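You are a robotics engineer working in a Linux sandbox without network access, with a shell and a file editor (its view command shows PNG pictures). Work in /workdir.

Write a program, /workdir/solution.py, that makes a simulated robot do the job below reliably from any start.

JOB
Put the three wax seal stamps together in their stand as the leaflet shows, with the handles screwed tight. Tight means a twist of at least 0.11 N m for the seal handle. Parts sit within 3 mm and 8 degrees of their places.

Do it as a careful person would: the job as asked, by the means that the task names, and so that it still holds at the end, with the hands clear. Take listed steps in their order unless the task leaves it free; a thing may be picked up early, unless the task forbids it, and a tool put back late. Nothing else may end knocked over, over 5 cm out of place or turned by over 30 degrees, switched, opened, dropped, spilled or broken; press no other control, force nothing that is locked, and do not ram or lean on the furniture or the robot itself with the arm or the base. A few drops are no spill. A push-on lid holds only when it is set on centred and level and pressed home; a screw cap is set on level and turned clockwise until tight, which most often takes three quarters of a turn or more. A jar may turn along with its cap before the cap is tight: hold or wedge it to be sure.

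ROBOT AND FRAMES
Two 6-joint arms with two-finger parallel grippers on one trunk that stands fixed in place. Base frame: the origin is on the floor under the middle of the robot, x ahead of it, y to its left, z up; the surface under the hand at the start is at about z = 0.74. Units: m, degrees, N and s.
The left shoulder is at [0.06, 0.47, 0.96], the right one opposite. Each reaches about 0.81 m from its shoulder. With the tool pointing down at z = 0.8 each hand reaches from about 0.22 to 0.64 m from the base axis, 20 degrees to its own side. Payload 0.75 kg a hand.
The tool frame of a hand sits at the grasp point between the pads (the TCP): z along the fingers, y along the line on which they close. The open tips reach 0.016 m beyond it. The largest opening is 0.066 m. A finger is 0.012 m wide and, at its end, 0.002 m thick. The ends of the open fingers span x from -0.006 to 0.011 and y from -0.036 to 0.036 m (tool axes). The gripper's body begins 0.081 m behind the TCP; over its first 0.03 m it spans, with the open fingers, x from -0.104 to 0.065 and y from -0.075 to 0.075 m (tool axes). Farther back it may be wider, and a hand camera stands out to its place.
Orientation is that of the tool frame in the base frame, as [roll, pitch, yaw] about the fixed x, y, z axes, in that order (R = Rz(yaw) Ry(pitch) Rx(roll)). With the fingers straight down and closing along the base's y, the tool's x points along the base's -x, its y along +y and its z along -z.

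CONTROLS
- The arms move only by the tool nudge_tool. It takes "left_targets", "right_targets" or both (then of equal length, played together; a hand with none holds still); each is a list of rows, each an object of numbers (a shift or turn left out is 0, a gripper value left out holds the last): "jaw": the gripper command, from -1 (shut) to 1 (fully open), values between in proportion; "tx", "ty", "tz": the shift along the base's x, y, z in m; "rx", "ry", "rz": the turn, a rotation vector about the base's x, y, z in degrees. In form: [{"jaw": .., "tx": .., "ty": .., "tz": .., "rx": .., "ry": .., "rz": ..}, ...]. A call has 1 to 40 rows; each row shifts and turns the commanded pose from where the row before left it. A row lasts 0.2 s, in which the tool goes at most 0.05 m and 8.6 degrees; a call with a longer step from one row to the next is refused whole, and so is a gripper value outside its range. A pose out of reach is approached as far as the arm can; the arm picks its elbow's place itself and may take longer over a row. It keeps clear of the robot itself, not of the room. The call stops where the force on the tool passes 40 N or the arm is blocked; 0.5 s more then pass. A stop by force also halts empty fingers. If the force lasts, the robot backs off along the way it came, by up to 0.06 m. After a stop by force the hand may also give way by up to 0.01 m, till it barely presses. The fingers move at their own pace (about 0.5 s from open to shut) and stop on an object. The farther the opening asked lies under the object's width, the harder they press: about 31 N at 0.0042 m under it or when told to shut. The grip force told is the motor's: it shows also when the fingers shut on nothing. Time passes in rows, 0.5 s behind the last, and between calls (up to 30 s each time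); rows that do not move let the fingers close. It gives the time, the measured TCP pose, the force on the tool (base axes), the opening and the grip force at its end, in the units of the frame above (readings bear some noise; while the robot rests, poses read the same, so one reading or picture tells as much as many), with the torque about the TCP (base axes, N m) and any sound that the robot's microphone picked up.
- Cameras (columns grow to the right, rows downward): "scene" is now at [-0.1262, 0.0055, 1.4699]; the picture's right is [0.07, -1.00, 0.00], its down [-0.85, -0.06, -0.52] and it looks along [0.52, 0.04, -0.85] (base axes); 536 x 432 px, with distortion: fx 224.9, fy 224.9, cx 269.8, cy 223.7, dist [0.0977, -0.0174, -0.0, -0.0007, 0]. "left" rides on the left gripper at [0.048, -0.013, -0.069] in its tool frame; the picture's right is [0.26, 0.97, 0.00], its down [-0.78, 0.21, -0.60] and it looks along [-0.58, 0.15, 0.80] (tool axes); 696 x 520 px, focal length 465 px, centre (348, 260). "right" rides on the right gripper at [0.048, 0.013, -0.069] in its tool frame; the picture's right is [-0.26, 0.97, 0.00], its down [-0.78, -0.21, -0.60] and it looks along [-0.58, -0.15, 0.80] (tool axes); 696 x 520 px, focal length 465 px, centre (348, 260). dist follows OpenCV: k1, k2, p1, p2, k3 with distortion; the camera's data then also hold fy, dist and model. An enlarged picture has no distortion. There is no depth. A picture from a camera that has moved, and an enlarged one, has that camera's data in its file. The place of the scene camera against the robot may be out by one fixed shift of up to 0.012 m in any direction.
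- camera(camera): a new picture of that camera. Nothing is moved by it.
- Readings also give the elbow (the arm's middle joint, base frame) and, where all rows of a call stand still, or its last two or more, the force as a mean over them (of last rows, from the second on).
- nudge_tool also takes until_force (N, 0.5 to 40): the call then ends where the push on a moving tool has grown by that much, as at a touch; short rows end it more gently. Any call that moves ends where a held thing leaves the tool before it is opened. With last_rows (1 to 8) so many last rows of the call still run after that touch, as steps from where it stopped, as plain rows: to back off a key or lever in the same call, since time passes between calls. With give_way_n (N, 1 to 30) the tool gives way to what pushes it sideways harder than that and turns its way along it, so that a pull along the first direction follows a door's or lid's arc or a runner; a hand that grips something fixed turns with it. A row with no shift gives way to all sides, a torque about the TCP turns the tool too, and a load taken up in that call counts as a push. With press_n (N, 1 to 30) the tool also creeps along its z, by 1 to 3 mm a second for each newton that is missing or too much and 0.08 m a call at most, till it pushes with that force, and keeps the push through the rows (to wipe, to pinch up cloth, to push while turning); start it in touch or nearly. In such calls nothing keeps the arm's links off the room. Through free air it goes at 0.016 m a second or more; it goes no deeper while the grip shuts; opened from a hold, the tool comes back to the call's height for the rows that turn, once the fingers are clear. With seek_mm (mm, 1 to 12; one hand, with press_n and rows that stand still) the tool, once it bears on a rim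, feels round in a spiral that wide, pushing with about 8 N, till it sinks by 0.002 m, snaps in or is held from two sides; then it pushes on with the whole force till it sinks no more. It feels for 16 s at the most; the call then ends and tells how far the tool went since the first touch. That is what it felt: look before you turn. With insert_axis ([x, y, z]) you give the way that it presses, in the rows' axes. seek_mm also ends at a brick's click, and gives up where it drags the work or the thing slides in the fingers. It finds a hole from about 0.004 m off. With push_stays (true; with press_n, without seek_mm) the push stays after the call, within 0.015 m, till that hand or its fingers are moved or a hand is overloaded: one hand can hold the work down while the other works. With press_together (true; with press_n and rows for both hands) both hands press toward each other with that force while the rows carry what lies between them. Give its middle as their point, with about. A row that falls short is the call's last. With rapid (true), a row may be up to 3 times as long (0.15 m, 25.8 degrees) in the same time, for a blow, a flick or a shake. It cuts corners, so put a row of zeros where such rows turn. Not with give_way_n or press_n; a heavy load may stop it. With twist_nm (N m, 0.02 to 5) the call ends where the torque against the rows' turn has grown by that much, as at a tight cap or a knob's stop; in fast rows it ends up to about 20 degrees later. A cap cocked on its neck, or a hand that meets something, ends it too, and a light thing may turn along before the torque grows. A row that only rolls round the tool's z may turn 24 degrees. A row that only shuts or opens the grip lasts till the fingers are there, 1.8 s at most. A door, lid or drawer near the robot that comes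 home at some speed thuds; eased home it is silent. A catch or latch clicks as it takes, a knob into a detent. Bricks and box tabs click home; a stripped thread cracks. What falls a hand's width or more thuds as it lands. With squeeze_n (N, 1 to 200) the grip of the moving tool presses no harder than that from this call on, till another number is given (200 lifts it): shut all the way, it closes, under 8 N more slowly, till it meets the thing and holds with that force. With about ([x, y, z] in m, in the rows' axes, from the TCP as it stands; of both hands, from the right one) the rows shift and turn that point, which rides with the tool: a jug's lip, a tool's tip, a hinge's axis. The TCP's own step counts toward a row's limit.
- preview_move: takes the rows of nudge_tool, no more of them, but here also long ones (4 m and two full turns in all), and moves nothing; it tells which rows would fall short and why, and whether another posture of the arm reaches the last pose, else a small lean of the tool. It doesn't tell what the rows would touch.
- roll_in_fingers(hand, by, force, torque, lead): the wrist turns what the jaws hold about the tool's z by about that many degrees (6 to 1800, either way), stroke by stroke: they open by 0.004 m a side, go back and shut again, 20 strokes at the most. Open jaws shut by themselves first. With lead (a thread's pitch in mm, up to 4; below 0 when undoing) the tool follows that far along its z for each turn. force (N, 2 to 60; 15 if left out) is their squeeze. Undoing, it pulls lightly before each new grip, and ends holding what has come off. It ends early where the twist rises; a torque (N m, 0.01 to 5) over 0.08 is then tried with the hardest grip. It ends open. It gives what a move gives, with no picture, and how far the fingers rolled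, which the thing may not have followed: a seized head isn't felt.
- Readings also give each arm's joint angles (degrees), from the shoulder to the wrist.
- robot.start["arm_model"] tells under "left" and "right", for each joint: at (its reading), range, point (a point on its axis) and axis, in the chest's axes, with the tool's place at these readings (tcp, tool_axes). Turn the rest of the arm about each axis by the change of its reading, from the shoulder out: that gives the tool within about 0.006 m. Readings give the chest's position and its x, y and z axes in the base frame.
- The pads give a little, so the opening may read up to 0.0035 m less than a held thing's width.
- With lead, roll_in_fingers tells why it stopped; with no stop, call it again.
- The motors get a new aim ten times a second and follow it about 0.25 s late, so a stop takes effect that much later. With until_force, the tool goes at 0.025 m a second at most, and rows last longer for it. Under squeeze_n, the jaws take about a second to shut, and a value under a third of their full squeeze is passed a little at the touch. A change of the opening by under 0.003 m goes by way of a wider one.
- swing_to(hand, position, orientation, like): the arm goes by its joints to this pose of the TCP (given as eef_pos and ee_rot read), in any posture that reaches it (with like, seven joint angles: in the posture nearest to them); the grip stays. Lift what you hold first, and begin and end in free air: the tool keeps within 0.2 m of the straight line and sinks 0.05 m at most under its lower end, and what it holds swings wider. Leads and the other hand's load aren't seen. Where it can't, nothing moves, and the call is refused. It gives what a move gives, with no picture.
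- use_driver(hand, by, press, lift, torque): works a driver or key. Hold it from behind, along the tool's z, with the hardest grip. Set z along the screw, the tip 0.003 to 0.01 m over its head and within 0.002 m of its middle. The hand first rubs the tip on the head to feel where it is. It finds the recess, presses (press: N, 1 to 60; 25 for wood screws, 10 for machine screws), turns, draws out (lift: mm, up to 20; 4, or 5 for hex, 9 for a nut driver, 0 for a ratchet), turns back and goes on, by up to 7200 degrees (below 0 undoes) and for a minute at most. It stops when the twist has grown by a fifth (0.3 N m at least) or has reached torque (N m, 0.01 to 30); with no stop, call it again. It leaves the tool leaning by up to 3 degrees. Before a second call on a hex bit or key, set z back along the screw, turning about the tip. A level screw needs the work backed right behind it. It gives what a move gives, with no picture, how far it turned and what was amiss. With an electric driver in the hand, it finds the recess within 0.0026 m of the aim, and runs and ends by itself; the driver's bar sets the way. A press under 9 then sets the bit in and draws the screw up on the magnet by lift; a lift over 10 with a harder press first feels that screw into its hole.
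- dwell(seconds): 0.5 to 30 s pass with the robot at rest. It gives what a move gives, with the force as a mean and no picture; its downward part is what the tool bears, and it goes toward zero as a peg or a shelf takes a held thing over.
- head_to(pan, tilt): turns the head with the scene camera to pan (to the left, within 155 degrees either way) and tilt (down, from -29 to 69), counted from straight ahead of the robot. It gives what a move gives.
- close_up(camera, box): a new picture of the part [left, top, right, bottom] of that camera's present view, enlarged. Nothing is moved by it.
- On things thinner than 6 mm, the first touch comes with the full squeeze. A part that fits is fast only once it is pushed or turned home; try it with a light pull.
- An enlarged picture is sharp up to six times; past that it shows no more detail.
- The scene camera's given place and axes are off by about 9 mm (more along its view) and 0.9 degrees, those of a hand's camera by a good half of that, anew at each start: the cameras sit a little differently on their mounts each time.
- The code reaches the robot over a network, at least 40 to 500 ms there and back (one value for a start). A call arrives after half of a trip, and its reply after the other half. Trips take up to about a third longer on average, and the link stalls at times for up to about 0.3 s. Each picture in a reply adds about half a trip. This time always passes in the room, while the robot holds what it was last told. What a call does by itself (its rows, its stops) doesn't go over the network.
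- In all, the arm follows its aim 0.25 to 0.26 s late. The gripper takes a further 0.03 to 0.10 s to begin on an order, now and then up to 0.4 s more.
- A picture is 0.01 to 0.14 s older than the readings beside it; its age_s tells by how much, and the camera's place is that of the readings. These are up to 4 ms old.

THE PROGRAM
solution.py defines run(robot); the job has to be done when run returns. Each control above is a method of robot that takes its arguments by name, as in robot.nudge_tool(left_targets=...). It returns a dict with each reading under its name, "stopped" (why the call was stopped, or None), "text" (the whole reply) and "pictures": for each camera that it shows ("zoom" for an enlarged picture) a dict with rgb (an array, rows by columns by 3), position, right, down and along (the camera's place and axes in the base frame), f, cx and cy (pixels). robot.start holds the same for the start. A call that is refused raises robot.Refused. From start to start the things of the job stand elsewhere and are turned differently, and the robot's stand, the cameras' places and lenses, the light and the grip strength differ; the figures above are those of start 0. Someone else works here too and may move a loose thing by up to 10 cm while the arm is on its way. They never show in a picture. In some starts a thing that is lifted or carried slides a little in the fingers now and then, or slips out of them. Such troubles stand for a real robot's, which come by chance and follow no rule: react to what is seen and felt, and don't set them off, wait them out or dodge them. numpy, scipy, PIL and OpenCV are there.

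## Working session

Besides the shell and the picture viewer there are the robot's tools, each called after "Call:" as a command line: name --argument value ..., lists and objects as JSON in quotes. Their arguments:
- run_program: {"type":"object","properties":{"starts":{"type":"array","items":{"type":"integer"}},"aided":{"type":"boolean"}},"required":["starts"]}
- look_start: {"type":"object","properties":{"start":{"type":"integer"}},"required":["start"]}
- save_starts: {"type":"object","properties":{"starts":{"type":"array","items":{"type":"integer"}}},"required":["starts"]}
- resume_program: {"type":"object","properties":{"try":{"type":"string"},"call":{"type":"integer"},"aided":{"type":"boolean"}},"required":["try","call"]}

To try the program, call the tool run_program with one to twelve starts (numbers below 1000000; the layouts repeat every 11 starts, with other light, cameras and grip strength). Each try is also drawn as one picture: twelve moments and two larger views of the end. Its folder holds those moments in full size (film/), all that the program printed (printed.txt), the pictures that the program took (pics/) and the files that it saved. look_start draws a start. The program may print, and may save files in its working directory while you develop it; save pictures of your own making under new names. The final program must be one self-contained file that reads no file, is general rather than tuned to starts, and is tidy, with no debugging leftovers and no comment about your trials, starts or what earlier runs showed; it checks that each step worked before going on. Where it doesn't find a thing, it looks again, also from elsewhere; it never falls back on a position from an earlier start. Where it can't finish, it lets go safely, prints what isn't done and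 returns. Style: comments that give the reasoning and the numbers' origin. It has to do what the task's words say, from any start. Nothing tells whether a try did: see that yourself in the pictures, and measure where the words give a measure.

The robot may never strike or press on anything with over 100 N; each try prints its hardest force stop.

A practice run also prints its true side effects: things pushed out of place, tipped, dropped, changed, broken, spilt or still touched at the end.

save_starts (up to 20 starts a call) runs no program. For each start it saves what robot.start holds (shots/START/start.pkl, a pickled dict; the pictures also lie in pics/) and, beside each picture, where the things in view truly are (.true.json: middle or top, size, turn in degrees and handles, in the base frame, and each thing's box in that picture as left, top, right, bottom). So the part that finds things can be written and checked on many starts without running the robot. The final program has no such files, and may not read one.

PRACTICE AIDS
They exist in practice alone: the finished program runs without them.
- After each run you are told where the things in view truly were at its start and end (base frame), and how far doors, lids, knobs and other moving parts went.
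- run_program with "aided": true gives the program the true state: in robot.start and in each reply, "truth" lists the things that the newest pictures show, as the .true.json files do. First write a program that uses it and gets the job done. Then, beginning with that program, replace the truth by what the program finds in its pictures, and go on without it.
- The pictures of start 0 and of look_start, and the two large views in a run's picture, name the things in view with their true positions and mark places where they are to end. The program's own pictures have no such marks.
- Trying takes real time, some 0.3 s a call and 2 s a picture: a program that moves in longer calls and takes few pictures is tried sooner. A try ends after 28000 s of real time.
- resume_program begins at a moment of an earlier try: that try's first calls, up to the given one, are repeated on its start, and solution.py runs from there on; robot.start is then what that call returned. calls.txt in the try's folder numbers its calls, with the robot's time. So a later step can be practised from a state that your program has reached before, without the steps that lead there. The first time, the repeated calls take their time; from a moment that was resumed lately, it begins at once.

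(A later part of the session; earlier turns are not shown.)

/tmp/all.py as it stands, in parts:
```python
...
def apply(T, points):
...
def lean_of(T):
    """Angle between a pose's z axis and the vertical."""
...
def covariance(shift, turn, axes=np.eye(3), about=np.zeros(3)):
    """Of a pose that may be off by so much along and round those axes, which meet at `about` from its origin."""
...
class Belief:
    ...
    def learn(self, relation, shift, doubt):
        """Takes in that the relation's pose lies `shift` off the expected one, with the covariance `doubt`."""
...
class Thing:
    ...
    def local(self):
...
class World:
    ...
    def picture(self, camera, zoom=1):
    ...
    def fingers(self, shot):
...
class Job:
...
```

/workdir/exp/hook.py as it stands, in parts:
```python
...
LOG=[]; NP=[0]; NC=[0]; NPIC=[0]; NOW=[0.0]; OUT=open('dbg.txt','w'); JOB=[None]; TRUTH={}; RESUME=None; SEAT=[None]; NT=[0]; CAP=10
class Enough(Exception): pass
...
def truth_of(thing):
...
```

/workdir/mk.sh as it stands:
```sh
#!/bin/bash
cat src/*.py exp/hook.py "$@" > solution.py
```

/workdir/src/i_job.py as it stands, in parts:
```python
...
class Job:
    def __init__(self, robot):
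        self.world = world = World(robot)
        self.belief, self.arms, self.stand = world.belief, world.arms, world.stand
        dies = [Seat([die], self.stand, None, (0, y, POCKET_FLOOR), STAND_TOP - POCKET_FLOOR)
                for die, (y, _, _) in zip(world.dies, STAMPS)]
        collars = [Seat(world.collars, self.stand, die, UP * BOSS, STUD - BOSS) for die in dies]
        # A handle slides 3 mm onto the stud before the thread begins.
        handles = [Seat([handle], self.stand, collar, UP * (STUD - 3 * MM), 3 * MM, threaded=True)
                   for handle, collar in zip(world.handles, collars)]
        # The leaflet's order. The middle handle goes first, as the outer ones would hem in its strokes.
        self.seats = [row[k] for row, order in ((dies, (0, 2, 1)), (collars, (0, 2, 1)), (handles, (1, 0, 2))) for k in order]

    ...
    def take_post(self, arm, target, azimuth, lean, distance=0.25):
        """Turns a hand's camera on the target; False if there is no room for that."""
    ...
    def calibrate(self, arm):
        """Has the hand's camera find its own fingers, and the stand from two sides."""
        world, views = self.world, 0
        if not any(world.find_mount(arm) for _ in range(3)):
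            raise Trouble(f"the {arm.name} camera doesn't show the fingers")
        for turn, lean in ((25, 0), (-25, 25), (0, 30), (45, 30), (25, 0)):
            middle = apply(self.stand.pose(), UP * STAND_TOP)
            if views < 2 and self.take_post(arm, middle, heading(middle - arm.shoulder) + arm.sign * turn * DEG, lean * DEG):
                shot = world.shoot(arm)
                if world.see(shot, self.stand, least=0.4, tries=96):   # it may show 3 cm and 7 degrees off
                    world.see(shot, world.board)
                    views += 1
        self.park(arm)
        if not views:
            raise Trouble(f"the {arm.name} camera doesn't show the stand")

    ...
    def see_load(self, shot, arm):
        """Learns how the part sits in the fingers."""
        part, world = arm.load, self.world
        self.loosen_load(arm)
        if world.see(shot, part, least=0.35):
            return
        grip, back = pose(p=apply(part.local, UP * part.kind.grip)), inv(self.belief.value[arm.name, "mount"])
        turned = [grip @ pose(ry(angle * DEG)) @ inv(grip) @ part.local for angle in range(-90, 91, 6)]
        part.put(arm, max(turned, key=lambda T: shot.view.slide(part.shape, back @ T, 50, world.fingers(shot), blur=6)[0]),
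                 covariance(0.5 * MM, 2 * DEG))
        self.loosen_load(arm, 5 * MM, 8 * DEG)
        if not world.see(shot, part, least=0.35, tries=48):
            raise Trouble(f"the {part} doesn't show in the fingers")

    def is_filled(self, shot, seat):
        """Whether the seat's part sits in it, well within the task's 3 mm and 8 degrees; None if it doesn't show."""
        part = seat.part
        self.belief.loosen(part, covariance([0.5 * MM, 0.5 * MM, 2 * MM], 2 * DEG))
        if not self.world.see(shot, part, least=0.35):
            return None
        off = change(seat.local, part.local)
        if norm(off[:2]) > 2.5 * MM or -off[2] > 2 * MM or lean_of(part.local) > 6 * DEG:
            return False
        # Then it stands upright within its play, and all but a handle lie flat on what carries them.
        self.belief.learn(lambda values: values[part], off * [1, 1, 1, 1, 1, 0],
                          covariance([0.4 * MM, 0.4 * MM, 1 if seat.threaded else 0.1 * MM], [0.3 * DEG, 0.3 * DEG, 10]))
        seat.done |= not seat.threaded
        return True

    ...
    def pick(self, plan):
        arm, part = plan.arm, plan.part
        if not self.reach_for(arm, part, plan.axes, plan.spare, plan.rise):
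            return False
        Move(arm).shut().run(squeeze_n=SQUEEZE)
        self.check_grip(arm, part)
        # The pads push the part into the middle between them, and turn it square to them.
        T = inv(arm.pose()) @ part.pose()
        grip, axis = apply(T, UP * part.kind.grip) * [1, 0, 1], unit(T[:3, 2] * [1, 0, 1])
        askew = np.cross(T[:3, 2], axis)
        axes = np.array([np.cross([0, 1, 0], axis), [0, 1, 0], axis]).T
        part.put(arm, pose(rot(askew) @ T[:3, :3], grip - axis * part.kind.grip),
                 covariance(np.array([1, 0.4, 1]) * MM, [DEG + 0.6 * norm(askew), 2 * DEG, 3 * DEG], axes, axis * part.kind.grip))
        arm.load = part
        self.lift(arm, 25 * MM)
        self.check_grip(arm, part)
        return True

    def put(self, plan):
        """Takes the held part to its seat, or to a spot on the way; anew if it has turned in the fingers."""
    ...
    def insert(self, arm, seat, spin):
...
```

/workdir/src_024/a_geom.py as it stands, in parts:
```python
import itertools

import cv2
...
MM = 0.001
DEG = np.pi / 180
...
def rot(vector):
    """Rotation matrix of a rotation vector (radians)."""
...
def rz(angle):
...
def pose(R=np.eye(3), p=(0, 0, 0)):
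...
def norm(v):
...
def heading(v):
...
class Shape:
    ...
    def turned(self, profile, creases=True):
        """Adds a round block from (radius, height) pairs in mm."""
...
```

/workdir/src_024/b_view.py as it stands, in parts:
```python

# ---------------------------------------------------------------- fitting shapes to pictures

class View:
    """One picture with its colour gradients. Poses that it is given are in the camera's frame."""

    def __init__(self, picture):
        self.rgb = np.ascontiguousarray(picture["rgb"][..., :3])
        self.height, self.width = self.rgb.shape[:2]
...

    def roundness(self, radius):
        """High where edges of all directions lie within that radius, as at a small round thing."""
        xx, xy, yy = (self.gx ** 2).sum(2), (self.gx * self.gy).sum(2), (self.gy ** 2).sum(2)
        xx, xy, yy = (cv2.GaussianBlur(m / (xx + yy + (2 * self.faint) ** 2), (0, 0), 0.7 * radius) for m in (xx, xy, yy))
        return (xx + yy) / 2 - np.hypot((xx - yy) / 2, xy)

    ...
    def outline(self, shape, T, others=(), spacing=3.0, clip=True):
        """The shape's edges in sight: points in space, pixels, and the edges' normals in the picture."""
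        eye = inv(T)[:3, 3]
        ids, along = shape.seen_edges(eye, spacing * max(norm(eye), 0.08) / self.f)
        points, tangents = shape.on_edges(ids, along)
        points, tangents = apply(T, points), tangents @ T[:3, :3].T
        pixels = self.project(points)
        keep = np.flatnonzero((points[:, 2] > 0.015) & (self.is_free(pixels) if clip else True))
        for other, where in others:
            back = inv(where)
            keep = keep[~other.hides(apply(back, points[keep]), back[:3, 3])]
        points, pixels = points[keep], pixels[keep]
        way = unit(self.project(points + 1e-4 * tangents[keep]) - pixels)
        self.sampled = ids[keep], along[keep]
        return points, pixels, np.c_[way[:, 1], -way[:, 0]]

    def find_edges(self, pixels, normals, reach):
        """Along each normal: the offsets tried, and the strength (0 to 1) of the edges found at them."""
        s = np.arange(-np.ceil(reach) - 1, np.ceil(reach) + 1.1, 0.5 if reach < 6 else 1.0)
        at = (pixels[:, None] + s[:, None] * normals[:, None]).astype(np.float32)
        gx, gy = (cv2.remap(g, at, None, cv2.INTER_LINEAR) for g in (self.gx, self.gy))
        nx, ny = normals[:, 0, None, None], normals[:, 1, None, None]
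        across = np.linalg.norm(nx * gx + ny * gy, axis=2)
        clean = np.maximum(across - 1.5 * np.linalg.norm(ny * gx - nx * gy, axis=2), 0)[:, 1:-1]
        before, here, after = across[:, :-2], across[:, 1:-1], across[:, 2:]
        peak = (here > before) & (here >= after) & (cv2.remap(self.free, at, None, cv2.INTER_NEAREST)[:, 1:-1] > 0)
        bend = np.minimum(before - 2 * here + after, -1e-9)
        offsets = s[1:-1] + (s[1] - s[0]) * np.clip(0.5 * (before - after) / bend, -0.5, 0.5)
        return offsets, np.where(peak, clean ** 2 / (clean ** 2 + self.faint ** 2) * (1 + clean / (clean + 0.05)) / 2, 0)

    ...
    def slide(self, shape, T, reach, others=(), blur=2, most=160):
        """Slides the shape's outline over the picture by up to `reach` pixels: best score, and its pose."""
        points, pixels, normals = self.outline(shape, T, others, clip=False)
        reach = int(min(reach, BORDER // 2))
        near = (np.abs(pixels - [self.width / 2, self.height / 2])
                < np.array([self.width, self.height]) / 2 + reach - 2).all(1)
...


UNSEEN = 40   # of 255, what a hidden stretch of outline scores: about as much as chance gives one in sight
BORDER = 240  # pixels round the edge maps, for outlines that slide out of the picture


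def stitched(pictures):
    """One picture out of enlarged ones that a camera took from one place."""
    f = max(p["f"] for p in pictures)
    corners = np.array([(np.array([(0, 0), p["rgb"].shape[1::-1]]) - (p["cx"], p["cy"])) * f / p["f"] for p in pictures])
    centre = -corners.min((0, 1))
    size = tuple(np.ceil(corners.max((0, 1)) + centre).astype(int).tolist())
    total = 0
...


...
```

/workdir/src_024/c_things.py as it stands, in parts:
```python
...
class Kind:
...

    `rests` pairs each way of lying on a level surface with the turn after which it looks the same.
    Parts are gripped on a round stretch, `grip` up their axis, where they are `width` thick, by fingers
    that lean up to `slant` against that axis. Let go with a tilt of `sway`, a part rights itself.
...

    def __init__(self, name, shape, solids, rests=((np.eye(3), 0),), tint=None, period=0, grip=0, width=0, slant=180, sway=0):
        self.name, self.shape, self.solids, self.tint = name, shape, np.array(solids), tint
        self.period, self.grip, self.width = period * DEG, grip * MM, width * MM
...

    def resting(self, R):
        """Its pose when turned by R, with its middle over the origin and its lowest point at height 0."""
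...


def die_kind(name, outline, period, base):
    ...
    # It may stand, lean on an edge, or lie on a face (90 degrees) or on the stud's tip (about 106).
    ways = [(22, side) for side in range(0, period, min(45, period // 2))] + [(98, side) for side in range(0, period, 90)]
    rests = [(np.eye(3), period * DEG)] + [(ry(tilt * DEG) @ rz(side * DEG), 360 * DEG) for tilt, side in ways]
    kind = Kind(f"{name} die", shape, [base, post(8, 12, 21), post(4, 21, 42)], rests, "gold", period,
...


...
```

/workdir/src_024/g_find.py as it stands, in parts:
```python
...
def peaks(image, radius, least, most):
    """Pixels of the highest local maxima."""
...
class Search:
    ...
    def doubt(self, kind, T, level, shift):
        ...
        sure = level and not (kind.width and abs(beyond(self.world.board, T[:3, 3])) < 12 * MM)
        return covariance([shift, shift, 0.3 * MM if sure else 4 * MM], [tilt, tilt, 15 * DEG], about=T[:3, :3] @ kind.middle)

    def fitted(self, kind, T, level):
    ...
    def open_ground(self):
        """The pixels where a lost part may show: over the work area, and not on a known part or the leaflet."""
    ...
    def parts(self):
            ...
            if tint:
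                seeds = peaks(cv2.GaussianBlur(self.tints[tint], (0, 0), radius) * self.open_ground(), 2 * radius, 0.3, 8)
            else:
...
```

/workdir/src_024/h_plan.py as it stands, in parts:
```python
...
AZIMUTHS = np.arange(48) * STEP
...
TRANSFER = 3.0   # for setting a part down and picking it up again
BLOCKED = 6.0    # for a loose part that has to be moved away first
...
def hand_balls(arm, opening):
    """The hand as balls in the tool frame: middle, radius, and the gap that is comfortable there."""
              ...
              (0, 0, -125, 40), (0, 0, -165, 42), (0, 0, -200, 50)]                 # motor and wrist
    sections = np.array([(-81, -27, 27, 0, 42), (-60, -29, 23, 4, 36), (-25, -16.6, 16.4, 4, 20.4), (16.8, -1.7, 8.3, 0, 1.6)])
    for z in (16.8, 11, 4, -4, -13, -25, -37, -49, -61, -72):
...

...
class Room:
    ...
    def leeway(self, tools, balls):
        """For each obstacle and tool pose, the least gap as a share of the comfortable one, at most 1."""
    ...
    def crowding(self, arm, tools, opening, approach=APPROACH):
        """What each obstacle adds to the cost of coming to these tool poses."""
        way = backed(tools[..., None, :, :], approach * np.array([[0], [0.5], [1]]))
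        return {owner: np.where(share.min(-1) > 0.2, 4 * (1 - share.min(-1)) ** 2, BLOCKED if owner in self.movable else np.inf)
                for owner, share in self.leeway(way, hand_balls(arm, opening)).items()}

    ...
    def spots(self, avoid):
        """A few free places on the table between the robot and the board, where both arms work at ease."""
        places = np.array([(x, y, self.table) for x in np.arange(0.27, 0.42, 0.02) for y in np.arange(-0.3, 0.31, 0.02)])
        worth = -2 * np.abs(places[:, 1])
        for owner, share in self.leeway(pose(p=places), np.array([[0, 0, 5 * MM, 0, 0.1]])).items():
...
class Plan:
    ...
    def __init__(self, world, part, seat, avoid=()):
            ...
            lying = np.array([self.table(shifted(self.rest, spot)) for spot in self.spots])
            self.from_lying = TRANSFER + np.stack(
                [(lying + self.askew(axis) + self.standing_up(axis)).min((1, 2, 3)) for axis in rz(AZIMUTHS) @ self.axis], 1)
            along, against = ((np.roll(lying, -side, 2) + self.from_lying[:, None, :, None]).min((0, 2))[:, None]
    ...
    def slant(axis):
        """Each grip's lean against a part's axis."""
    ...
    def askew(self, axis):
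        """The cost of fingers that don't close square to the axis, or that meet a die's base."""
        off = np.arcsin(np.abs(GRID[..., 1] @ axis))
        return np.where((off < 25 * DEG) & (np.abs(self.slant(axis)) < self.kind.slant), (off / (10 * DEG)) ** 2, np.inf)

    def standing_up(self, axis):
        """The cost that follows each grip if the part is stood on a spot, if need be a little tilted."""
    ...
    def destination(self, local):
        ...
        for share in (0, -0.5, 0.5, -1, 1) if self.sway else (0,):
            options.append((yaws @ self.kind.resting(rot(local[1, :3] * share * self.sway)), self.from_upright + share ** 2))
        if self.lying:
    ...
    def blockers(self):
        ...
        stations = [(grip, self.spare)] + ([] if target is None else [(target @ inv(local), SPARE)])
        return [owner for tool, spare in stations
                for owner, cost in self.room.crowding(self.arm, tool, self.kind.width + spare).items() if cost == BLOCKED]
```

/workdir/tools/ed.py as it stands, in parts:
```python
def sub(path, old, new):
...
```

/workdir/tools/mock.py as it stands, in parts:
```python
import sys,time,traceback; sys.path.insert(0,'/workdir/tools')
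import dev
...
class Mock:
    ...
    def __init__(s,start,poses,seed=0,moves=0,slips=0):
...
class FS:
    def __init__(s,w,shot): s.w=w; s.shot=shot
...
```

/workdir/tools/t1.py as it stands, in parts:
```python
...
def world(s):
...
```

View /workdir/runs/026_start11/film.png

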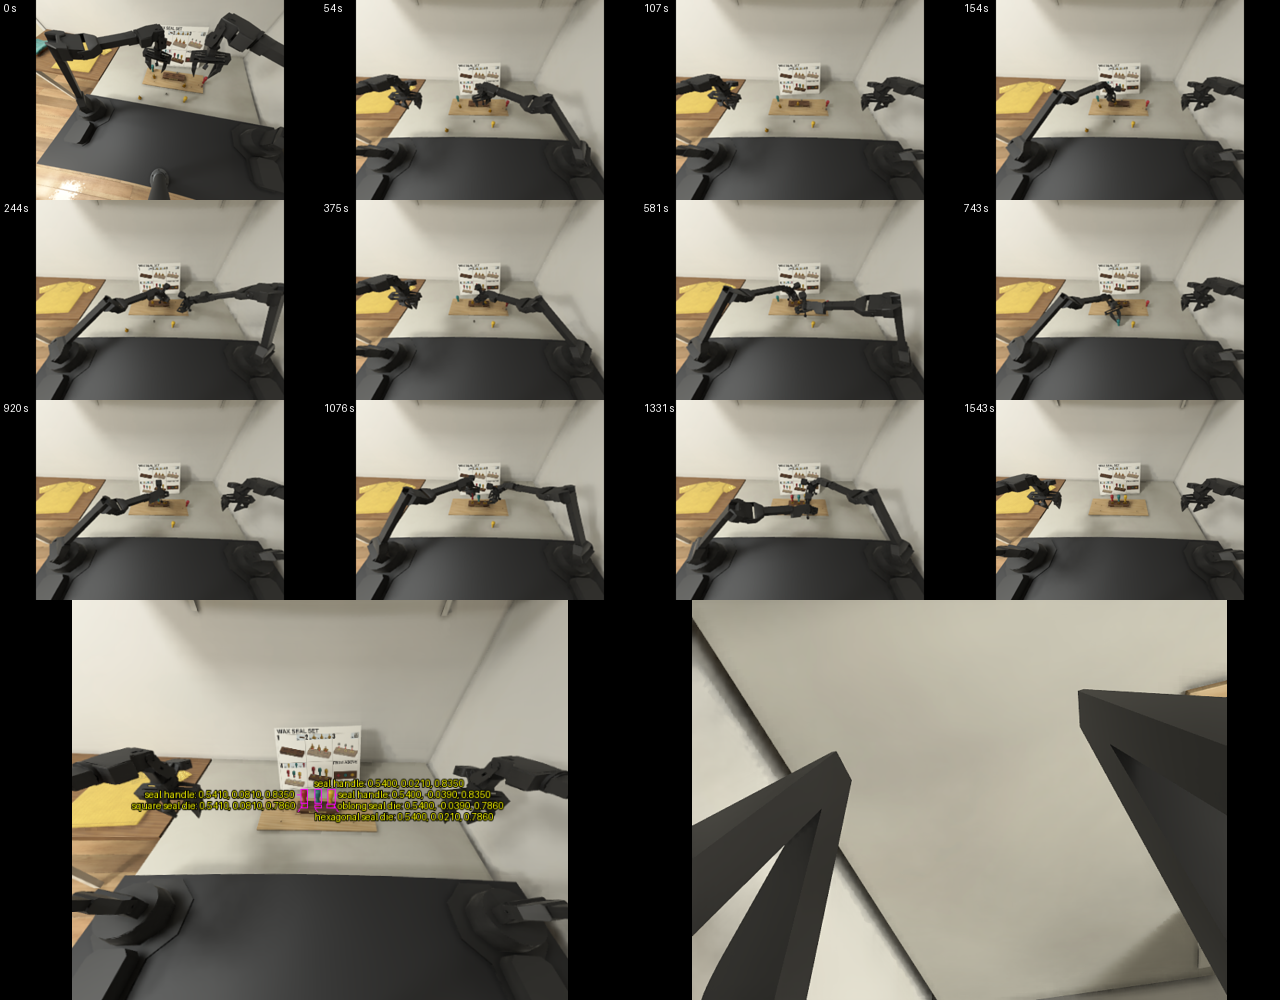

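```bash
cd /workdir && cat > /tmp/e3.py <<'E'
import sys; sys.path.insert(0,'/workdir/tools')
from ed import *
b,c,g,h,j='src/b_view.py','src/c_things.py','src/g_find.py','src/h_plan.py','src/i_job.py'
sub(b,'''        self.sampled = ids[keep], along[keep]
''','')
sub(b,'''        points, pixels, normals = self.outline(shape, T, others, clip=False)''','''        _, pixels, normals = self.outline(shape, T, others, clip=False)''')
sub(b,'''UNSEEN = 40   # of 255, what a hidden stretch of outline scores: about as much as chance gives one in sight
BORDER = 240  # pixels round the edge maps, for outlines that slide out of the picture


''','')
sub(b,'''fitting shapes to pictures

''','''fitting shapes to pictures

UNSEEN = 40   # of 255, what a hidden stretch of outline scores: about as much as chance gives one in sight
BORDER = 240  # pixels round the edge maps, for outlines that slide out of the picture


''')
sub(b,'''        xx, xy, yy = (self.gx ** 2).sum(2), (self.gx * self.gy).sum(2), (self.gy ** 2).sum(2)
        xx, xy, yy = (cv2.GaussianBlur(m / (xx + yy + (2 * self.faint) ** 2), (0, 0), 0.7 * radius) for m in (xx, xy, yy))
''','''        xx, xy, yy = self.gradient_products()
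        total = xx + yy + (2 * self.faint) ** 2
        xx, xy, yy = (cv2.GaussianBlur(m / total, (0, 0), 0.7 * radius) for m in (xx, xy, yy))
''')
sub(b,'''            xx, xy, yy = (self.gx ** 2).sum(2), (self.gx * self.gy).sum(2), (self.gy ** 2).sum(2)
''','''            xx, xy, yy = self.gradient_products()
''')
sub(b,'''    def roundness(self, radius):''','''    def gradient_products(self):
        return (self.gx ** 2).sum(2), (self.gx * self.gy).sum(2), (self.gy ** 2).sum(2)

    def roundness(self, radius):''')
sub(b,'''        return offsets, np.where(peak, clean ** 2 / (clean ** 2 + self.faint ** 2) * (1 + clean / (clean + 0.05)) / 2, 0)''',
'''        strength = clean ** 2 / (clean ** 2 + self.faint ** 2) * (1 + clean / (clean + 0.05)) / 2
        return offsets, np.where(peak, strength, 0)''')
sub(b,'''    corners = np.array([(np.array([(0, 0), p["rgb"].shape[1::-1]]) - (p["cx"], p["cy"])) * f / p["f"] for p in pictures])''',
'''    corners = np.array([(np.array([(0, 0), p["rgb"].shape[1::-1]]) - (p["cx"], p["cy"])) * f / p["f"]
                        for p in pictures])''')
sub(c,'''    def __init__(self, name, shape, solids, rests=((np.eye(3), 0),), tint=None, period=0, grip=0, width=0, slant=180, sway=0):''',
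'''    def __init__(self, name, shape, solids, rests=((np.eye(3), 0),), tint=None, period=0,
                 grip=0, width=0, slant=180, sway=0):''')
sub(c,'''    ways = [(22, side) for side in range(0, period, min(45, period // 2))] + [(98, side) for side in range(0, period, 90)]''',
'''    ways = [(22, side) for side in range(0, period, min(45, period // 2))]
    ways += [(98, side) for side in range(0, period, 90)]''')
sub(c,'''    `rests` pairs each way of lying on a level surface with the turn after which it looks the same.
''','''    `rests` pairs each way of lying on a level surface with the turn after which it looks the same;
    a die fits its pocket again after the turn `period`.
''')
sub(g,'''        return covariance([shift, shift, 0.3 * MM if sure else 4 * MM], [tilt, tilt, 15 * DEG], about=T[:3, :3] @ kind.middle)''',
'''        return covariance([shift, shift, 0.3 * MM if sure else 4 * MM], [tilt, tilt, 15 * DEG],
                          about=T[:3, :3] @ kind.middle)''')
sub(g,'''                seeds = peaks(cv2.GaussianBlur(self.tints[tint], (0, 0), radius) * self.open_ground(), 2 * radius, 0.3, 8)''',
'''                patches = cv2.GaussianBlur(self.tints[tint], (0, 0), radius)
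                seeds = peaks(patches * self.open_ground(), 2 * radius, 0.3, 8)''')
sub(h,'''    sections = np.array([(-81, -27, 27, 0, 42), (-60, -29, 23, 4, 36), (-25, -16.6, 16.4, 4, 20.4), (16.8, -1.7, 8.3, 0, 1.6)])''',
'''    sections = np.array([(-81, -27, 27, 0, 42), (-60, -29, 23, 4, 36),              # a finger: z, and its x and y spans
                         (-25, -16.6, 16.4, 4, 20.4), (16.8, -1.7, 8.3, 0, 1.6)])''')
sub(h,'''        return {owner: np.where(share.min(-1) > 0.2, 4 * (1 - share.min(-1)) ** 2, BLOCKED if owner in self.movable else np.inf)
                for owner, share in self.leeway(way, hand_balls(arm, opening)).items()}''',
'''        least = {owner: share.min(-1) for owner, share in self.leeway(way, hand_balls(arm, opening)).items()}
        return {owner: np.where(share > 0.2, 4 * (1 - share) ** 2, BLOCKED if owner in self.movable else np.inf)
                for owner, share in least.items()}''')
sub(h,'''        places = np.array([(x, y, self.table) for x in np.arange(0.27, 0.42, 0.02) for y in np.arange(-0.3, 0.31, 0.02)])''',
'''        places = np.array([(x, y, self.table) for x in np.arange(0.27, 0.42, 0.02)
                           for y in np.arange(-0.3, 0.31, 0.02)])''')
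sub(h,'''            self.from_lying = TRANSFER + np.stack(
                [(lying + self.askew(axis) + self.standing_up(axis)).min((1, 2, 3)) for axis in rz(AZIMUTHS) @ self.axis], 1)''',
'''            self.from_lying = TRANSFER + np.stack([(lying + self.askew(axis) + self.standing_up(axis)).min((1, 2, 3))
                                                   for axis in rz(AZIMUTHS) @ self.axis], 1)''')
sub(h,'''        return np.where((off < 25 * DEG) & (np.abs(self.slant(axis)) < self.kind.slant), (off / (10 * DEG)) ** 2, np.inf)''',
'''        able = (off < 25 * DEG) & (np.abs(self.slant(axis)) < self.kind.slant)
        return np.where(able, (off / (10 * DEG)) ** 2, np.inf)''')
sub(h,'''            options.append((yaws @ self.kind.resting(rot(local[1, :3] * share * self.sway)), self.from_upright + share ** 2))''',
'''            tilted = self.kind.resting(rot(local[1, :3] * share * self.sway))
            options.append((yaws @ tilted, self.from_upright + share ** 2))''')
sub(h,'''        return [owner for tool, spare in stations
                for owner, cost in self.room.crowding(self.arm, tool, self.kind.width + spare).items() if cost == BLOCKED]''',
'''        crowds = [self.room.crowding(self.arm, tool, self.kind.width + spare) for tool, spare in stations]
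        return [owner for crowd in crowds for owner, cost in crowd.items() if cost == BLOCKED]''')
sub(j,'''        self.seats = [row[k] for row, order in ((dies, (0, 2, 1)), (collars, (0, 2, 1)), (handles, (1, 0, 2))) for k in order]''',
'''        self.seats = [row[k] for row in (dies, collars) for k in (0, 2, 1)] + [handles[k] for k in (1, 0, 2)]''')
sub(j,'''            if views < 2 and self.take_post(arm, middle, heading(middle - arm.shoulder) + arm.sign * turn * DEG, lean * DEG):''',
'''            azimuth = heading(middle - arm.shoulder) + arm.sign * turn * DEG
            if views < 2 and self.take_post(arm, middle, azimuth, lean * DEG):''')
sub(j,'''        part.put(arm, max(turned, key=lambda T: shot.view.slide(part.shape, back @ T, 50, world.fingers(shot), blur=6)[0]),
                 covariance(0.5 * MM, 2 * DEG))''',
'''        scores = [shot.view.slide(part.shape, back @ T, 50, world.fingers(shot), blur=6)[0] for T in turned]
        part.put(arm, turned[np.argmax(scores)], covariance(0.5 * MM, 2 * DEG))''')
sub(j,'''        self.belief.learn(lambda values: values[part], off * [1, 1, 1, 1, 1, 0],
                          covariance([0.4 * MM, 0.4 * MM, 1 if seat.threaded else 0.1 * MM], [0.3 * DEG, 0.3 * DEG, 10]))''',
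'''        play = covariance([0.4 * MM, 0.4 * MM, 1 if seat.threaded else 0.1 * MM], [0.3 * DEG, 0.3 * DEG, 10])
        self.belief.learn(lambda values: values[part], off * [1, 1, 1, 1, 1, 0], play)''')
sub(j,'''        part.put(arm, pose(rot(askew) @ T[:3, :3], grip - axis * part.kind.grip),
                 covariance(np.array([1, 0.4, 1]) * MM, [DEG + 0.6 * norm(askew), 2 * DEG, 3 * DEG], axes, axis * part.kind.grip))''',
'''        doubt = covariance(np.array([1, 0.4, 1]) * MM, [DEG + 0.6 * norm(askew), 2 * DEG, 3 * DEG],
                           axes, about=axis * part.kind.grip)
        part.put(arm, pose(rot(askew) @ T[:3, :3], grip - axis * part.kind.grip), doubt)''')
sub('src/a_geom.py','''import itertools
''','''"""Puts the three wax seal stamps together in their stand: the dies, then the collars, then the handles.

The parts fit within half a millimetre, while the arms and cameras lie centimetres off their readings.
So nothing is taken from the readings alone:

- Models of the things are fitted to the edges in the pictures (Shape, View, Search).
- Each fit goes into one Kalman filter, which holds the things' places and the robot's own errors (Belief, World).
- The arms' aim leads each joint by what its friction takes (Arm, Move).
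- Each grip is chosen with what has to follow in mind: reach, room, and standing up a part that lies (Room, Plan).
- Each step is checked in a picture. After trouble the hands get clear and the scene is searched anew (Job).

Lengths are in m and angles in radians, except where a comment says mm or degrees.
"""

import itertools
''')
E
python3 /tmp/e3.py; awk 'length>120{print FILENAME":"FNR": "length}' src/*.py; grep -n "sampled" tools/*.py exp/*.py | head -3; python3 tools/mock.py 25 31
```

```text
tools/geo.py:47:                pts,px,n=v.outline(mk(None,key),T); ids,al=v.sampled
L3 seed 0 ok picks 14 sim 1120 pics 113 cpu 42 []
L9 seed 0 ok picks 11 sim 969 pics 97 cpu 32 []
```

```bash
cd /workdir && cat > exp/x_begin.py <<'E'

def assemble(self):
    seen={}
    for l in LOG:
        for t in l[2].get('truth',[]): seen[t['name'],tuple(np.round(t['centre'],2))]=t
    TRUTH['now']=list(seen.values()); out=[]; errs=[]
    for p in self.world.parts:
        t=truth_of(p) if p.found else None
        if t is None: out.append('%s %s'%(p,'no truth' if p.found else 'LOST')); continue
        e=(apply(p.pose(),p.kind.middle)-t['centre'])*1e3; errs.append(e)
    mid=np.median(errs,0)
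    for p in self.world.parts:
        t=truth_of(p) if p.found else None
        if t is None: continue
        e=(apply(p.pose(),p.kind.middle)-t['centre'])*1e3-mid; dt=abs(lean_of(p.pose())/DEG-t.get('tilt',0))
        if norm(e)>7 or dt>10: out.append('%s off %s tilt %.0f'%(p,e.round(0),dt))
    print('BEGIN',mid.round(0),out); raise Enough()
Job.assemble=assemble
E
./mk.sh exp/x_begin.py
```

```text
(no output)
```

Call:
run_program --starts '[33,34,35,36,37,38,39,40,41,42,43,44]' --aided true

```text
start 33: the program ran to its end; ended at 68 s after 32 calls; force stops 0; side effects: none; picture: runs/027_start33/film.png
truly, at the start (base frame, m): square seal die middle [0.457, -0.084, 0.77], turned -126.0 degrees; hexagonal seal die middle [0.267, 0.261, 0.761], turned 69.0 degrees; seal collar middle [0.351, 0.055, 0.746], turned -98.0 degrees; oblong seal die middle [0.505, 0.195, 0.77], turned 31.0 degrees; seal collar middle [0.481, -0.233, 0.755], turned -68.0 degrees; seal handle middle [0.526, -0.244, 0.785], turned -120.0 degrees; seal handle middle [0.578, 0.224, 0.785], turned 124.0 degrees; seal handle middle [0.307, -0.098, 0.776], turned -71.0 degrees; seal project board middle [0.515, 0.02, 0.748], turned -90.0 degrees; seal stand middle [0.54, 0.02, 0.76], turned -90.0 degrees
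truly, at the end (base frame, m): square seal die middle [0.457, -0.084, 0.77], turned -126.0 degrees; seal collar middle [0.597, -0.006, 0.755], turned 13.0 degrees; hexagonal seal die middle [0.267, 0.261, 0.761], turned 69.0 degrees; seal collar middle [0.351, 0.055, 0.746], turned -98.0 degrees; oblong seal die middle [0.505, 0.195, 0.77], turned 31.0 degrees; seal collar middle [0.481, -0.233, 0.755], turned -68.0 degrees; seal handle middle [0.526, -0.244, 0.785], turned -120.0 degrees; seal handle middle [0.578, 0.224, 0.785], turned 124.0 degrees; seal handle middle [0.307, -0.098, 0.776], turned -71.0 degrees
BEGIN [-9.  5. -0.] []
ENOUGH
sim 68 s, 32 calls, 17 pictures, cpu 25

start 34: the program ran to its end; ended at 71 s after 32 calls; force stops 0; side effects: none; picture: runs/027_start34/film.png
truly, at the start (base frame, m): square seal die middle [0.374, -0.067, 0.761], turned -110.0 degrees; seal collar middle [0.667, 0.317, 0.746], turned -123.0 degrees; hexagonal seal die middle [0.602, 0.198, 0.77], turned 109.0 degrees; seal collar middle [0.478, 0.22, 0.755], turned 77.0 degrees; oblong seal die middle [0.365, 0.316, 0.761], turned 23.0 degrees; seal collar middle [0.622, -0.273, 0.746], turned 40.0 degrees; seal handle middle [0.598, -0.212, 0.785], turned -34.0 degrees; seal handle middle [0.373, 0.188, 0.776], turned -17.0 degrees; seal handle middle [0.52, -0.136, 0.785], turned 78.0 degrees; seal project board middle [0.515, 0.02, 0.748], turned -90.0 degrees; seal stand middle [0.54, 0.02, 0.76], turned -90.0 degrees
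truly, at the end (base frame, m): square seal die middle [0.374, -0.067, 0.761], turned -110.0 degrees; hexagonal seal die middle [0.602, 0.198, 0.77], turned 109.0 degrees; seal collar middle [0.478, 0.22, 0.755], turned 77.0 degrees; oblong seal die middle [0.365, 0.316, 0.761], turned 23.0 degrees; seal collar middle [0.622, -0.273, 0.746], turned 40.0 degrees; seal handle middle [0.598, -0.212, 0.785], turned -34.0 degrees; seal handle middle [0.373, 0.188, 0.776], turned -17.0 degrees; seal handle middle [0.52, -0.136, 0.785], turned 78.0 degrees
BEGIN [-6. -2.  0.] []
ENOUGH
sim 70 s, 32 calls, 17 pictures, cpu 25

start 35: the program ran to its end; ended at 59 s after 32 calls; force stops 0; side effects: none; picture: runs/027_start35/film.png
truly, at the start (base frame, m): square seal die middle [0.549, -0.187, 0.77], turned -33.0 degrees; seal collar middle [0.384, 0.237, 0.746], turned 91.0 degrees; hexagonal seal die middle [0.58, 0.274, 0.77], turned 142.0 degrees; seal collar middle [0.481, -0.114, 0.755], turned -114.0 degrees; oblong seal die middle [0.345, 0.102, 0.761], turned 65.0 degrees; seal collar middle [0.439, -0.243, 0.755], turned 130.0 degrees; seal handle middle [0.379, -0.062, 0.753], turned 85.0 degrees; seal handle middle [0.315, 0.266, 0.776], turned 136.0 degrees; seal handle middle [0.452, 0.16, 0.785], turned 116.0 degrees; seal stand middle [0.54, 0.02, 0.76], turned -90.0 degrees; seal project board middle [0.515, 0.02, 0.748], turned -90.0 degrees
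truly, at the end (base frame, m): square seal die middle [0.549, -0.187, 0.77], turned -33.0 degrees; seal collar middle [0.384, 0.237, 0.746], turned 91.0 degrees; hexagonal seal die middle [0.58, 0.274, 0.77], turned 142.0 degrees; seal collar middle [0.481, -0.114, 0.755], turned -114.0 degrees; oblong seal die middle [0.345, 0.102, 0.761], turned 65.0 degrees; seal collar middle [0.439, -0.243, 0.755], turned 130.0 degrees; seal handle middle [0.379, -0.062, 0.753], turned 85.0 degrees; seal handle middle [0.315, 0.266, 0.776], turned 136.0 degrees; seal handle middle [0.452, 0.16, 0.785], turned 116.0 degrees
BEGIN [ 1. -1.  1.] []
ENOUGH
sim 59 s, 32 calls, 17 pictures, cpu 27

start 36: the program did not end by itself; ended at 7 s after 16 calls; force stops 0; side effects: none; picture: runs/027_start36/film.png
truly, at the start (base frame, m): square seal die middle [0.62, -0.265, 0.77], turned 174.0 degrees; seal collar middle [0.661, 0.12, 0.755], turned 162.0 degrees; hexagonal seal die middle [0.565, -0.248, 0.77], turned 43.0 degrees; seal collar middle [0.447, 0.098, 0.748], turned 89.0 degrees; oblong seal die middle [0.488, 0.232, 0.77], turned -146.0 degrees; seal collar middle [0.479, 0.038, 0.755], turned 15.0 degrees; seal handle middle [0.695, -0.19, 0.755], turned 95.0 degrees; seal handle middle [0.548, 0.269, 0.776], turned -19.0 degrees; seal handle middle [0.383, 0.001, 0.776], turned 29.0 degrees; seal project board middle [0.565, -0.03, 0.748], turned -90.0 degrees; seal stand middle [0.59, -0.03, 0.76], turned -90.0 degrees
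truly, at the end (base frame, m): square seal die middle [0.62, -0.265, 0.77], turned 174.0 degrees; seal collar middle [0.661, 0.12, 0.755], turned 162.0 degrees; hexagonal seal die middle [0.565, -0.248, 0.77], turned 43.0 degrees; seal collar middle [0.447, 0.098, 0.748], turned 89.0 degrees; oblong seal die middle [0.488, 0.232, 0.77], turned -146.0 degrees; seal collar middle [0.479, 0.038, 0.755], turned 15.0 degrees; seal handle middle [0.695, -0.19, 0.755], turned 95.0 degrees; seal handle middle [0.548, 0.269, 0.776], turned -19.0 degrees; seal handle middle [0.383, 0.001, 0.776], turned 29.0 degrees

start 37: the program ran to its end; ended at 68 s after 32 calls; force stops 0; side effects: none; picture: runs/027_start37/film.png
truly, at the start (base frame, m): square seal die middle [0.476, 0.341, 0.761], turned -168.0 degrees; seal collar middle [0.438, 0.26, 0.755], turned 54.0 degrees; hexagonal seal die middle [0.631, -0.16, 0.765], turned -112.0 degrees; seal collar middle [0.508, -0.132, 0.755], turned 17.0 degrees; oblong seal die middle [0.59, 0.185, 0.77], turned 74.0 degrees; seal collar middle [0.383, 0.066, 0.746], turned -170.0 degrees; seal handle middle [0.535, -0.281, 0.754], turned -3.0 degrees; seal handle middle [0.354, 0.202, 0.776], turned 101.0 degrees; seal handle middle [0.305, -0.149, 0.776], turned -104.0 degrees; seal project board middle [0.515, 0.02, 0.748], turned -90.0 degrees; seal stand middle [0.54, 0.02, 0.76], turned -90.0 degrees
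truly, at the end (base frame, m): square seal die middle [0.476, 0.341, 0.761], turned -168.0 degrees; seal collar middle [0.438, 0.26, 0.755], turned 54.0 degrees; hexagonal seal die middle [0.631, -0.16, 0.765], turned -112.0 degrees; seal collar middle [0.508, -0.132, 0.755], turned 17.0 degrees; oblong seal die middle [0.59, 0.185, 0.77], turned 74.0 degrees; seal collar middle [0.383, 0.066, 0.746], turned -170.0 degrees; seal handle middle [0.535, -0.281, 0.754], turned -3.0 degrees; seal handle middle [0.354, 0.202, 0.776], turned 101.0 degrees; seal handle middle [0.305, -0.149, 0.776], turned -104.0 degrees
BEGIN [5. 1. 2.] []
ENOUGH
sim 68 s, 32 calls, 17 pictures, cpu 25

start 38: the program ran to its end; ended at 57 s after 36 calls; force stops 0; side effects: none; picture: runs/027_start38/film.png
truly, at the start (base frame, m): square seal die middle [0.612, -0.237, 0.77], turned -47.0 degrees; seal collar middle [0.628, -0.099, 0.746], turned 137.0 degrees; hexagonal seal die middle [0.51, 0.369, 0.761], turned -175.0 degrees; seal collar middle [0.596, 0.319, 0.746], turned 15.0 degrees; oblong seal die middle [0.337, 0.117, 0.761], turned -145.0 degrees; seal collar middle [0.604, -0.191, 0.755], turned 53.0 degrees; seal handle middle [0.457, 0.028, 0.785], turned 5.0 degrees; seal handle middle [0.523, 0.27, 0.785], turned 101.0 degrees; seal handle middle [0.445, -0.281, 0.753], turned -1.0 degrees; seal project board middle [0.515, 0.02, 0.748], turned -90.0 degrees; seal stand middle [0.54, 0.02, 0.76], turned -90.0 degrees
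truly, at the end (base frame, m): square seal die middle [0.612, -0.237, 0.77], turned -47.0 degrees; seal collar middle [0.628, -0.099, 0.746], turned 137.0 degrees; hexagonal seal die middle [0.51, 0.369, 0.761], turned -175.0 degrees; seal collar middle [0.596, 0.319, 0.746], turned 15.0 degrees; oblong seal die middle [0.337, 0.117, 0.761], turned -145.0 degrees; seal collar middle [0.604, -0.191, 0.755], turned 53.0 degrees; seal handle middle [0.457, 0.028, 0.785], turned 5.0 degrees; seal handle middle [0.523, 0.27, 0.785], turned 101.0 degrees; seal handle middle [0.445, -0.281, 0.753], turned -1.0 degrees
BEGIN [ 5.  4. -1.] []
ENOUGH
sim 56 s, 36 calls, 21 pictures, cpu 28

start 39: the program ran to its end; ended at 66 s after 32 calls; force stops 0; side effects: none; picture: runs/027_start39/film.png
truly, at the start (base frame, m): square seal die middle [0.516, 0.219, 0.77], turned 88.0 degrees; seal collar middle [0.532, -0.129, 0.755], turned -12.0 degrees; hexagonal seal die middle [0.356, -0.123, 0.761], turned -100.0 degrees; seal collar middle [0.571, 0.212, 0.755], turned 135.0 degrees; oblong seal die middle [0.369, -0.011, 0.761], turned 115.0 degrees; seal collar middle [0.384, -0.196, 0.746], turned 180.0 degrees; seal handle middle [0.561, -0.234, 0.785], turned 24.0 degrees; seal handle middle [0.337, 0.158, 0.776], turned -169.0 degrees; seal handle middle [0.47, 0.109, 0.785], turned -163.0 degrees; seal project board middle [0.515, 0.02, 0.748], turned -90.0 degrees; seal stand middle [0.54, 0.02, 0.76], turned -90.0 degrees
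truly, at the end (base frame, m): square seal die middle [0.516, 0.219, 0.77], turned 88.0 degrees; seal collar middle [0.532, -0.129, 0.755], turned -12.0 degrees; hexagonal seal die middle [0.356, -0.123, 0.761], turned -100.0 degrees; oblong seal die middle [0.369, -0.011, 0.761], turned 115.0 degrees; seal collar middle [0.384, -0.196, 0.746], turned 180.0 degrees; seal handle middle [0.561, -0.234, 0.785], turned 24.0 degrees; seal handle middle [0.337, 0.158, 0.776], turned -169.0 degrees; seal handle middle [0.47, 0.109, 0.785], turned -163.0 degrees
BEGIN [-9.  1.  0.] []
ENOUGH
sim 66 s, 32 calls, 17 pictures, cpu 27

start 40: the program ran to its end; ended at 64 s after 32 calls; force stops 0; side effects: none; picture: runs/027_start40/film.png
truly, at the start (base frame, m): square seal die middle [0.652, 0.246, 0.761], turned -9.0 degrees; seal collar middle [0.584, 0.215, 0.755], turned -1.0 degrees; hexagonal seal die middle [0.413, 0.273, 0.761], turned 66.0 degrees; seal collar middle [0.343, 0.131, 0.746], turned 43.0 degrees; oblong seal die middle [0.539, 0.211, 0.77], turned 12.0 degrees; seal collar middle [0.417, -0.053, 0.755], turned -97.0 degrees; seal handle middle [0.593, -0.246, 0.785], turned -30.0 degrees; seal handle middle [0.345, -0.007, 0.776], turned -125.0 degrees; seal handle middle [0.371, -0.184, 0.776], turned -176.0 degrees; seal project board middle [0.515, -0.03, 0.748], turned -90.0 degrees; seal stand middle [0.54, -0.03, 0.76], turned -90.0 degrees
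truly, at the end (base frame, m): square seal die middle [0.652, 0.246, 0.761], turned -9.0 degrees; seal collar middle [0.584, 0.215, 0.755], turned -1.0 degrees; hexagonal seal die middle [0.413, 0.273, 0.761], turned 66.0 degrees; seal collar middle [0.343, 0.131, 0.746], turned 43.0 degrees; oblong seal die middle [0.539, 0.211, 0.77], turned 12.0 degrees; seal collar middle [0.417, -0.053, 0.755], turned -97.0 degrees; seal handle middle [0.593, -0.246, 0.785], turned -30.0 degrees; seal handle middle [0.345, -0.007, 0.776], turned -125.0 degrees; seal handle middle [0.371, -0.184, 0.776], turned -176.0 degrees
BEGIN [-2.  1.  0.] []
ENOUGH
sim 64 s, 32 calls, 17 pictures, cpu 24

start 41: the program ran to its end; ended at 60 s after 32 calls; force stops 0; side effects: none; picture: runs/027_start41/film.png
truly, at the start (base frame, m): square seal die middle [0.408, 0.143, 0.761], turned 114.0 degrees; seal collar middle [0.537, -0.104, 0.755], turned -111.0 degrees; hexagonal seal die middle [0.416, -0.178, 0.761], turned 40.0 degrees; seal collar middle [0.58, 0.378, 0.746], turned -174.0 degrees; oblong seal die middle [0.604, 0.33, 0.761], turned -121.0 degrees; seal collar middle [0.682, 0.12, 0.748], turned -91.0 degrees; seal handle middle [0.504, -0.048, 0.785], turned -34.0 degrees; seal handle middle [0.424, 0.01, 0.776], turned 61.0 degrees; seal handle middle [0.552, -0.174, 0.785], turned 72.0 degrees; seal project board middle [0.565, 0.02, 0.748], turned -90.0 degrees; seal stand middle [0.59, 0.02, 0.76], turned -90.0 degrees
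truly, at the end (base frame, m): square seal die middle [0.408, 0.143, 0.761], turned 114.0 degrees; seal collar middle [0.537, -0.104, 0.755], turned -111.0 degrees; hexagonal seal die middle [0.416, -0.178, 0.761], turned 40.0 degrees; oblong seal die middle [0.604, 0.33, 0.761], turned -121.0 degrees; seal collar middle [0.682, 0.12, 0.748], turned -91.0 degrees; seal handle middle [0.504, -0.048, 0.785], turned -34.0 degrees; seal handle middle [0.424, 0.01, 0.776], turned 61.0 degrees; seal handle middle [0.552, -0.174, 0.785], turned 72.0 degrees
BEGIN [-1. -6.  2.] []
ENOUGH
sim 60 s, 32 calls, 17 pictures, cpu 26

start 42: the program ran to its end; ended at 66 s after 32 calls; force stops 0; side effects: none; picture: runs/027_start42/film.png
truly, at the start (base frame, m): square seal die middle [0.422, 0.182, 0.77], turned 87.0 degrees; seal collar middle [0.626, 0.276, 0.748], turned -92.0 degrees; hexagonal seal die middle [0.57, -0.204, 0.77], turned -84.0 degrees; seal collar middle [0.519, 0.284, 0.755], turned -56.0 degrees; oblong seal die middle [0.498, 0.226, 0.77], turned -77.0 degrees; seal collar middle [0.641, -0.131, 0.746], turned 112.0 degrees; seal handle middle [0.336, 0.004, 0.776], turned 31.0 degrees; seal handle middle [0.365, 0.231, 0.776], turned -146.0 degrees; seal handle middle [0.367, -0.19, 0.776], turned -23.0 degrees; seal project board middle [0.515, 0.02, 0.748], turned -90.0 degrees; seal stand middle [0.54, 0.02, 0.76], turned -90.0 degrees
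truly, at the end (base frame, m): square seal die middle [0.422, 0.182, 0.77], turned 87.0 degrees; hexagonal seal die middle [0.57, -0.204, 0.77], turned -84.0 degrees; seal collar middle [0.519, 0.284, 0.755], turned -56.0 degrees; oblong seal die middle [0.498, 0.226, 0.77], turned -77.0 degrees; seal collar middle [0.641, -0.131, 0.746], turned 112.0 degrees; seal handle middle [0.336, 0.004, 0.776], turned 31.0 degrees; seal handle middle [0.365, 0.231, 0.776], turned -146.0 degrees; seal handle middle [0.367, -0.19, 0.776], turned -23.0 degrees
BEGIN [3. 4. 1.] []
ENOUGH
sim 66 s, 32 calls, 17 pictures, cpu 25

start 43: the program ran to its end; ended at 69 s after 32 calls; force stops 0; side effects: none; picture: runs/027_start43/film.png
truly, at the start (base frame, m): square seal die middle [0.381, -0.197, 0.761], turned 126.0 degrees; seal collar middle [0.399, 0.076, 0.748], turned 87.0 degrees; hexagonal seal die middle [0.606, -0.084, 0.77], turned 104.0 degrees; seal collar middle [0.595, 0.153, 0.755], turned -110.0 degrees; oblong seal die middle [0.416, 0.236, 0.761], turned -100.0 degrees; seal collar middle [0.542, -0.225, 0.755], turned -77.0 degrees; seal handle middle [0.572, -0.281, 0.785], turned 169.0 degrees; seal handle middle [0.521, 0.176, 0.785], turned -109.0 degrees; seal handle middle [0.353, -0.278, 0.776], turned 11.0 degrees; seal project board middle [0.515, -0.08, 0.748], turned -90.0 degrees; seal stand middle [0.54, -0.08, 0.76], turned -90.0 degrees
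truly, at the end (base frame, m): square seal die middle [0.381, -0.197, 0.761], turned 126.0 degrees; seal collar middle [0.399, 0.076, 0.748], turned 87.0 degrees; hexagonal seal die middle [0.606, -0.084, 0.77], turned 104.0 degrees; seal collar middle [0.595, 0.153, 0.755], turned -110.0 degrees; oblong seal die middle [0.416, 0.236, 0.761], turned -100.0 degrees; seal collar middle [0.542, -0.225, 0.755], turned -77.0 degrees; seal handle middle [0.572, -0.281, 0.785], turned 169.0 degrees; seal handle middle [0.521, 0.176, 0.785], turned -109.0 degrees; seal handle middle [0.353, -0.278, 0.776], turned 11.0 degrees
BEGIN [-1.  3.  1.] []
ENOUGH
sim 68 s, 32 calls, 17 pictures, cpu 27

start 44: the program ran to its end; ended at 66 s after 32 calls; force stops 0; side effects: none; picture: runs/027_start44/film.png
truly, at the start (base frame, m): square seal die middle [0.457, -0.084, 0.77], turned -126.0 degrees; seal collar middle [0.597, -0.006, 0.755], turned 13.0 degrees; hexagonal seal die middle [0.267, 0.261, 0.761], turned 69.0 degrees; seal collar middle [0.351, 0.055, 0.746], turned -98.0 degrees; oblong seal die middle [0.505, 0.195, 0.77], turned 31.0 degrees; seal collar middle [0.481, -0.233, 0.755], turned -68.0 degrees; seal handle middle [0.526, -0.244, 0.785], turned -120.0 degrees; seal handle middle [0.578, 0.224, 0.785], turned 124.0 degrees; seal handle middle [0.307, -0.098, 0.776], turned -71.0 degrees; seal project board middle [0.515, 0.02, 0.748], turned -90.0 degrees; seal stand middle [0.54, 0.02, 0.76], turned -90.0 degrees
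truly, at the end (base frame, m): square seal die middle [0.457, -0.084, 0.77], turned -126.0 degrees; seal collar middle [0.597, -0.006, 0.755], turned 13.0 degrees; hexagonal seal die middle [0.267, 0.261, 0.761], turned 69.0 degrees; seal collar middle [0.351, 0.055, 0.746], turned -98.0 degrees; oblong seal die middle [0.505, 0.195, 0.77], turned 31.0 degrees; seal collar middle [0.481, -0.233, 0.755], turned -68.0 degrees; seal handle middle [0.526, -0.244, 0.785], turned -120.0 degrees; seal handle middle [0.578, 0.224, 0.785], turned 124.0 degrees; seal handle middle [0.307, -0.098, 0.776], turned -71.0 degrees
BEGIN [-9.  2.  1.] []
ENOUGH
sim 66 s, 32 calls, 17 pictures, cpu 26
```

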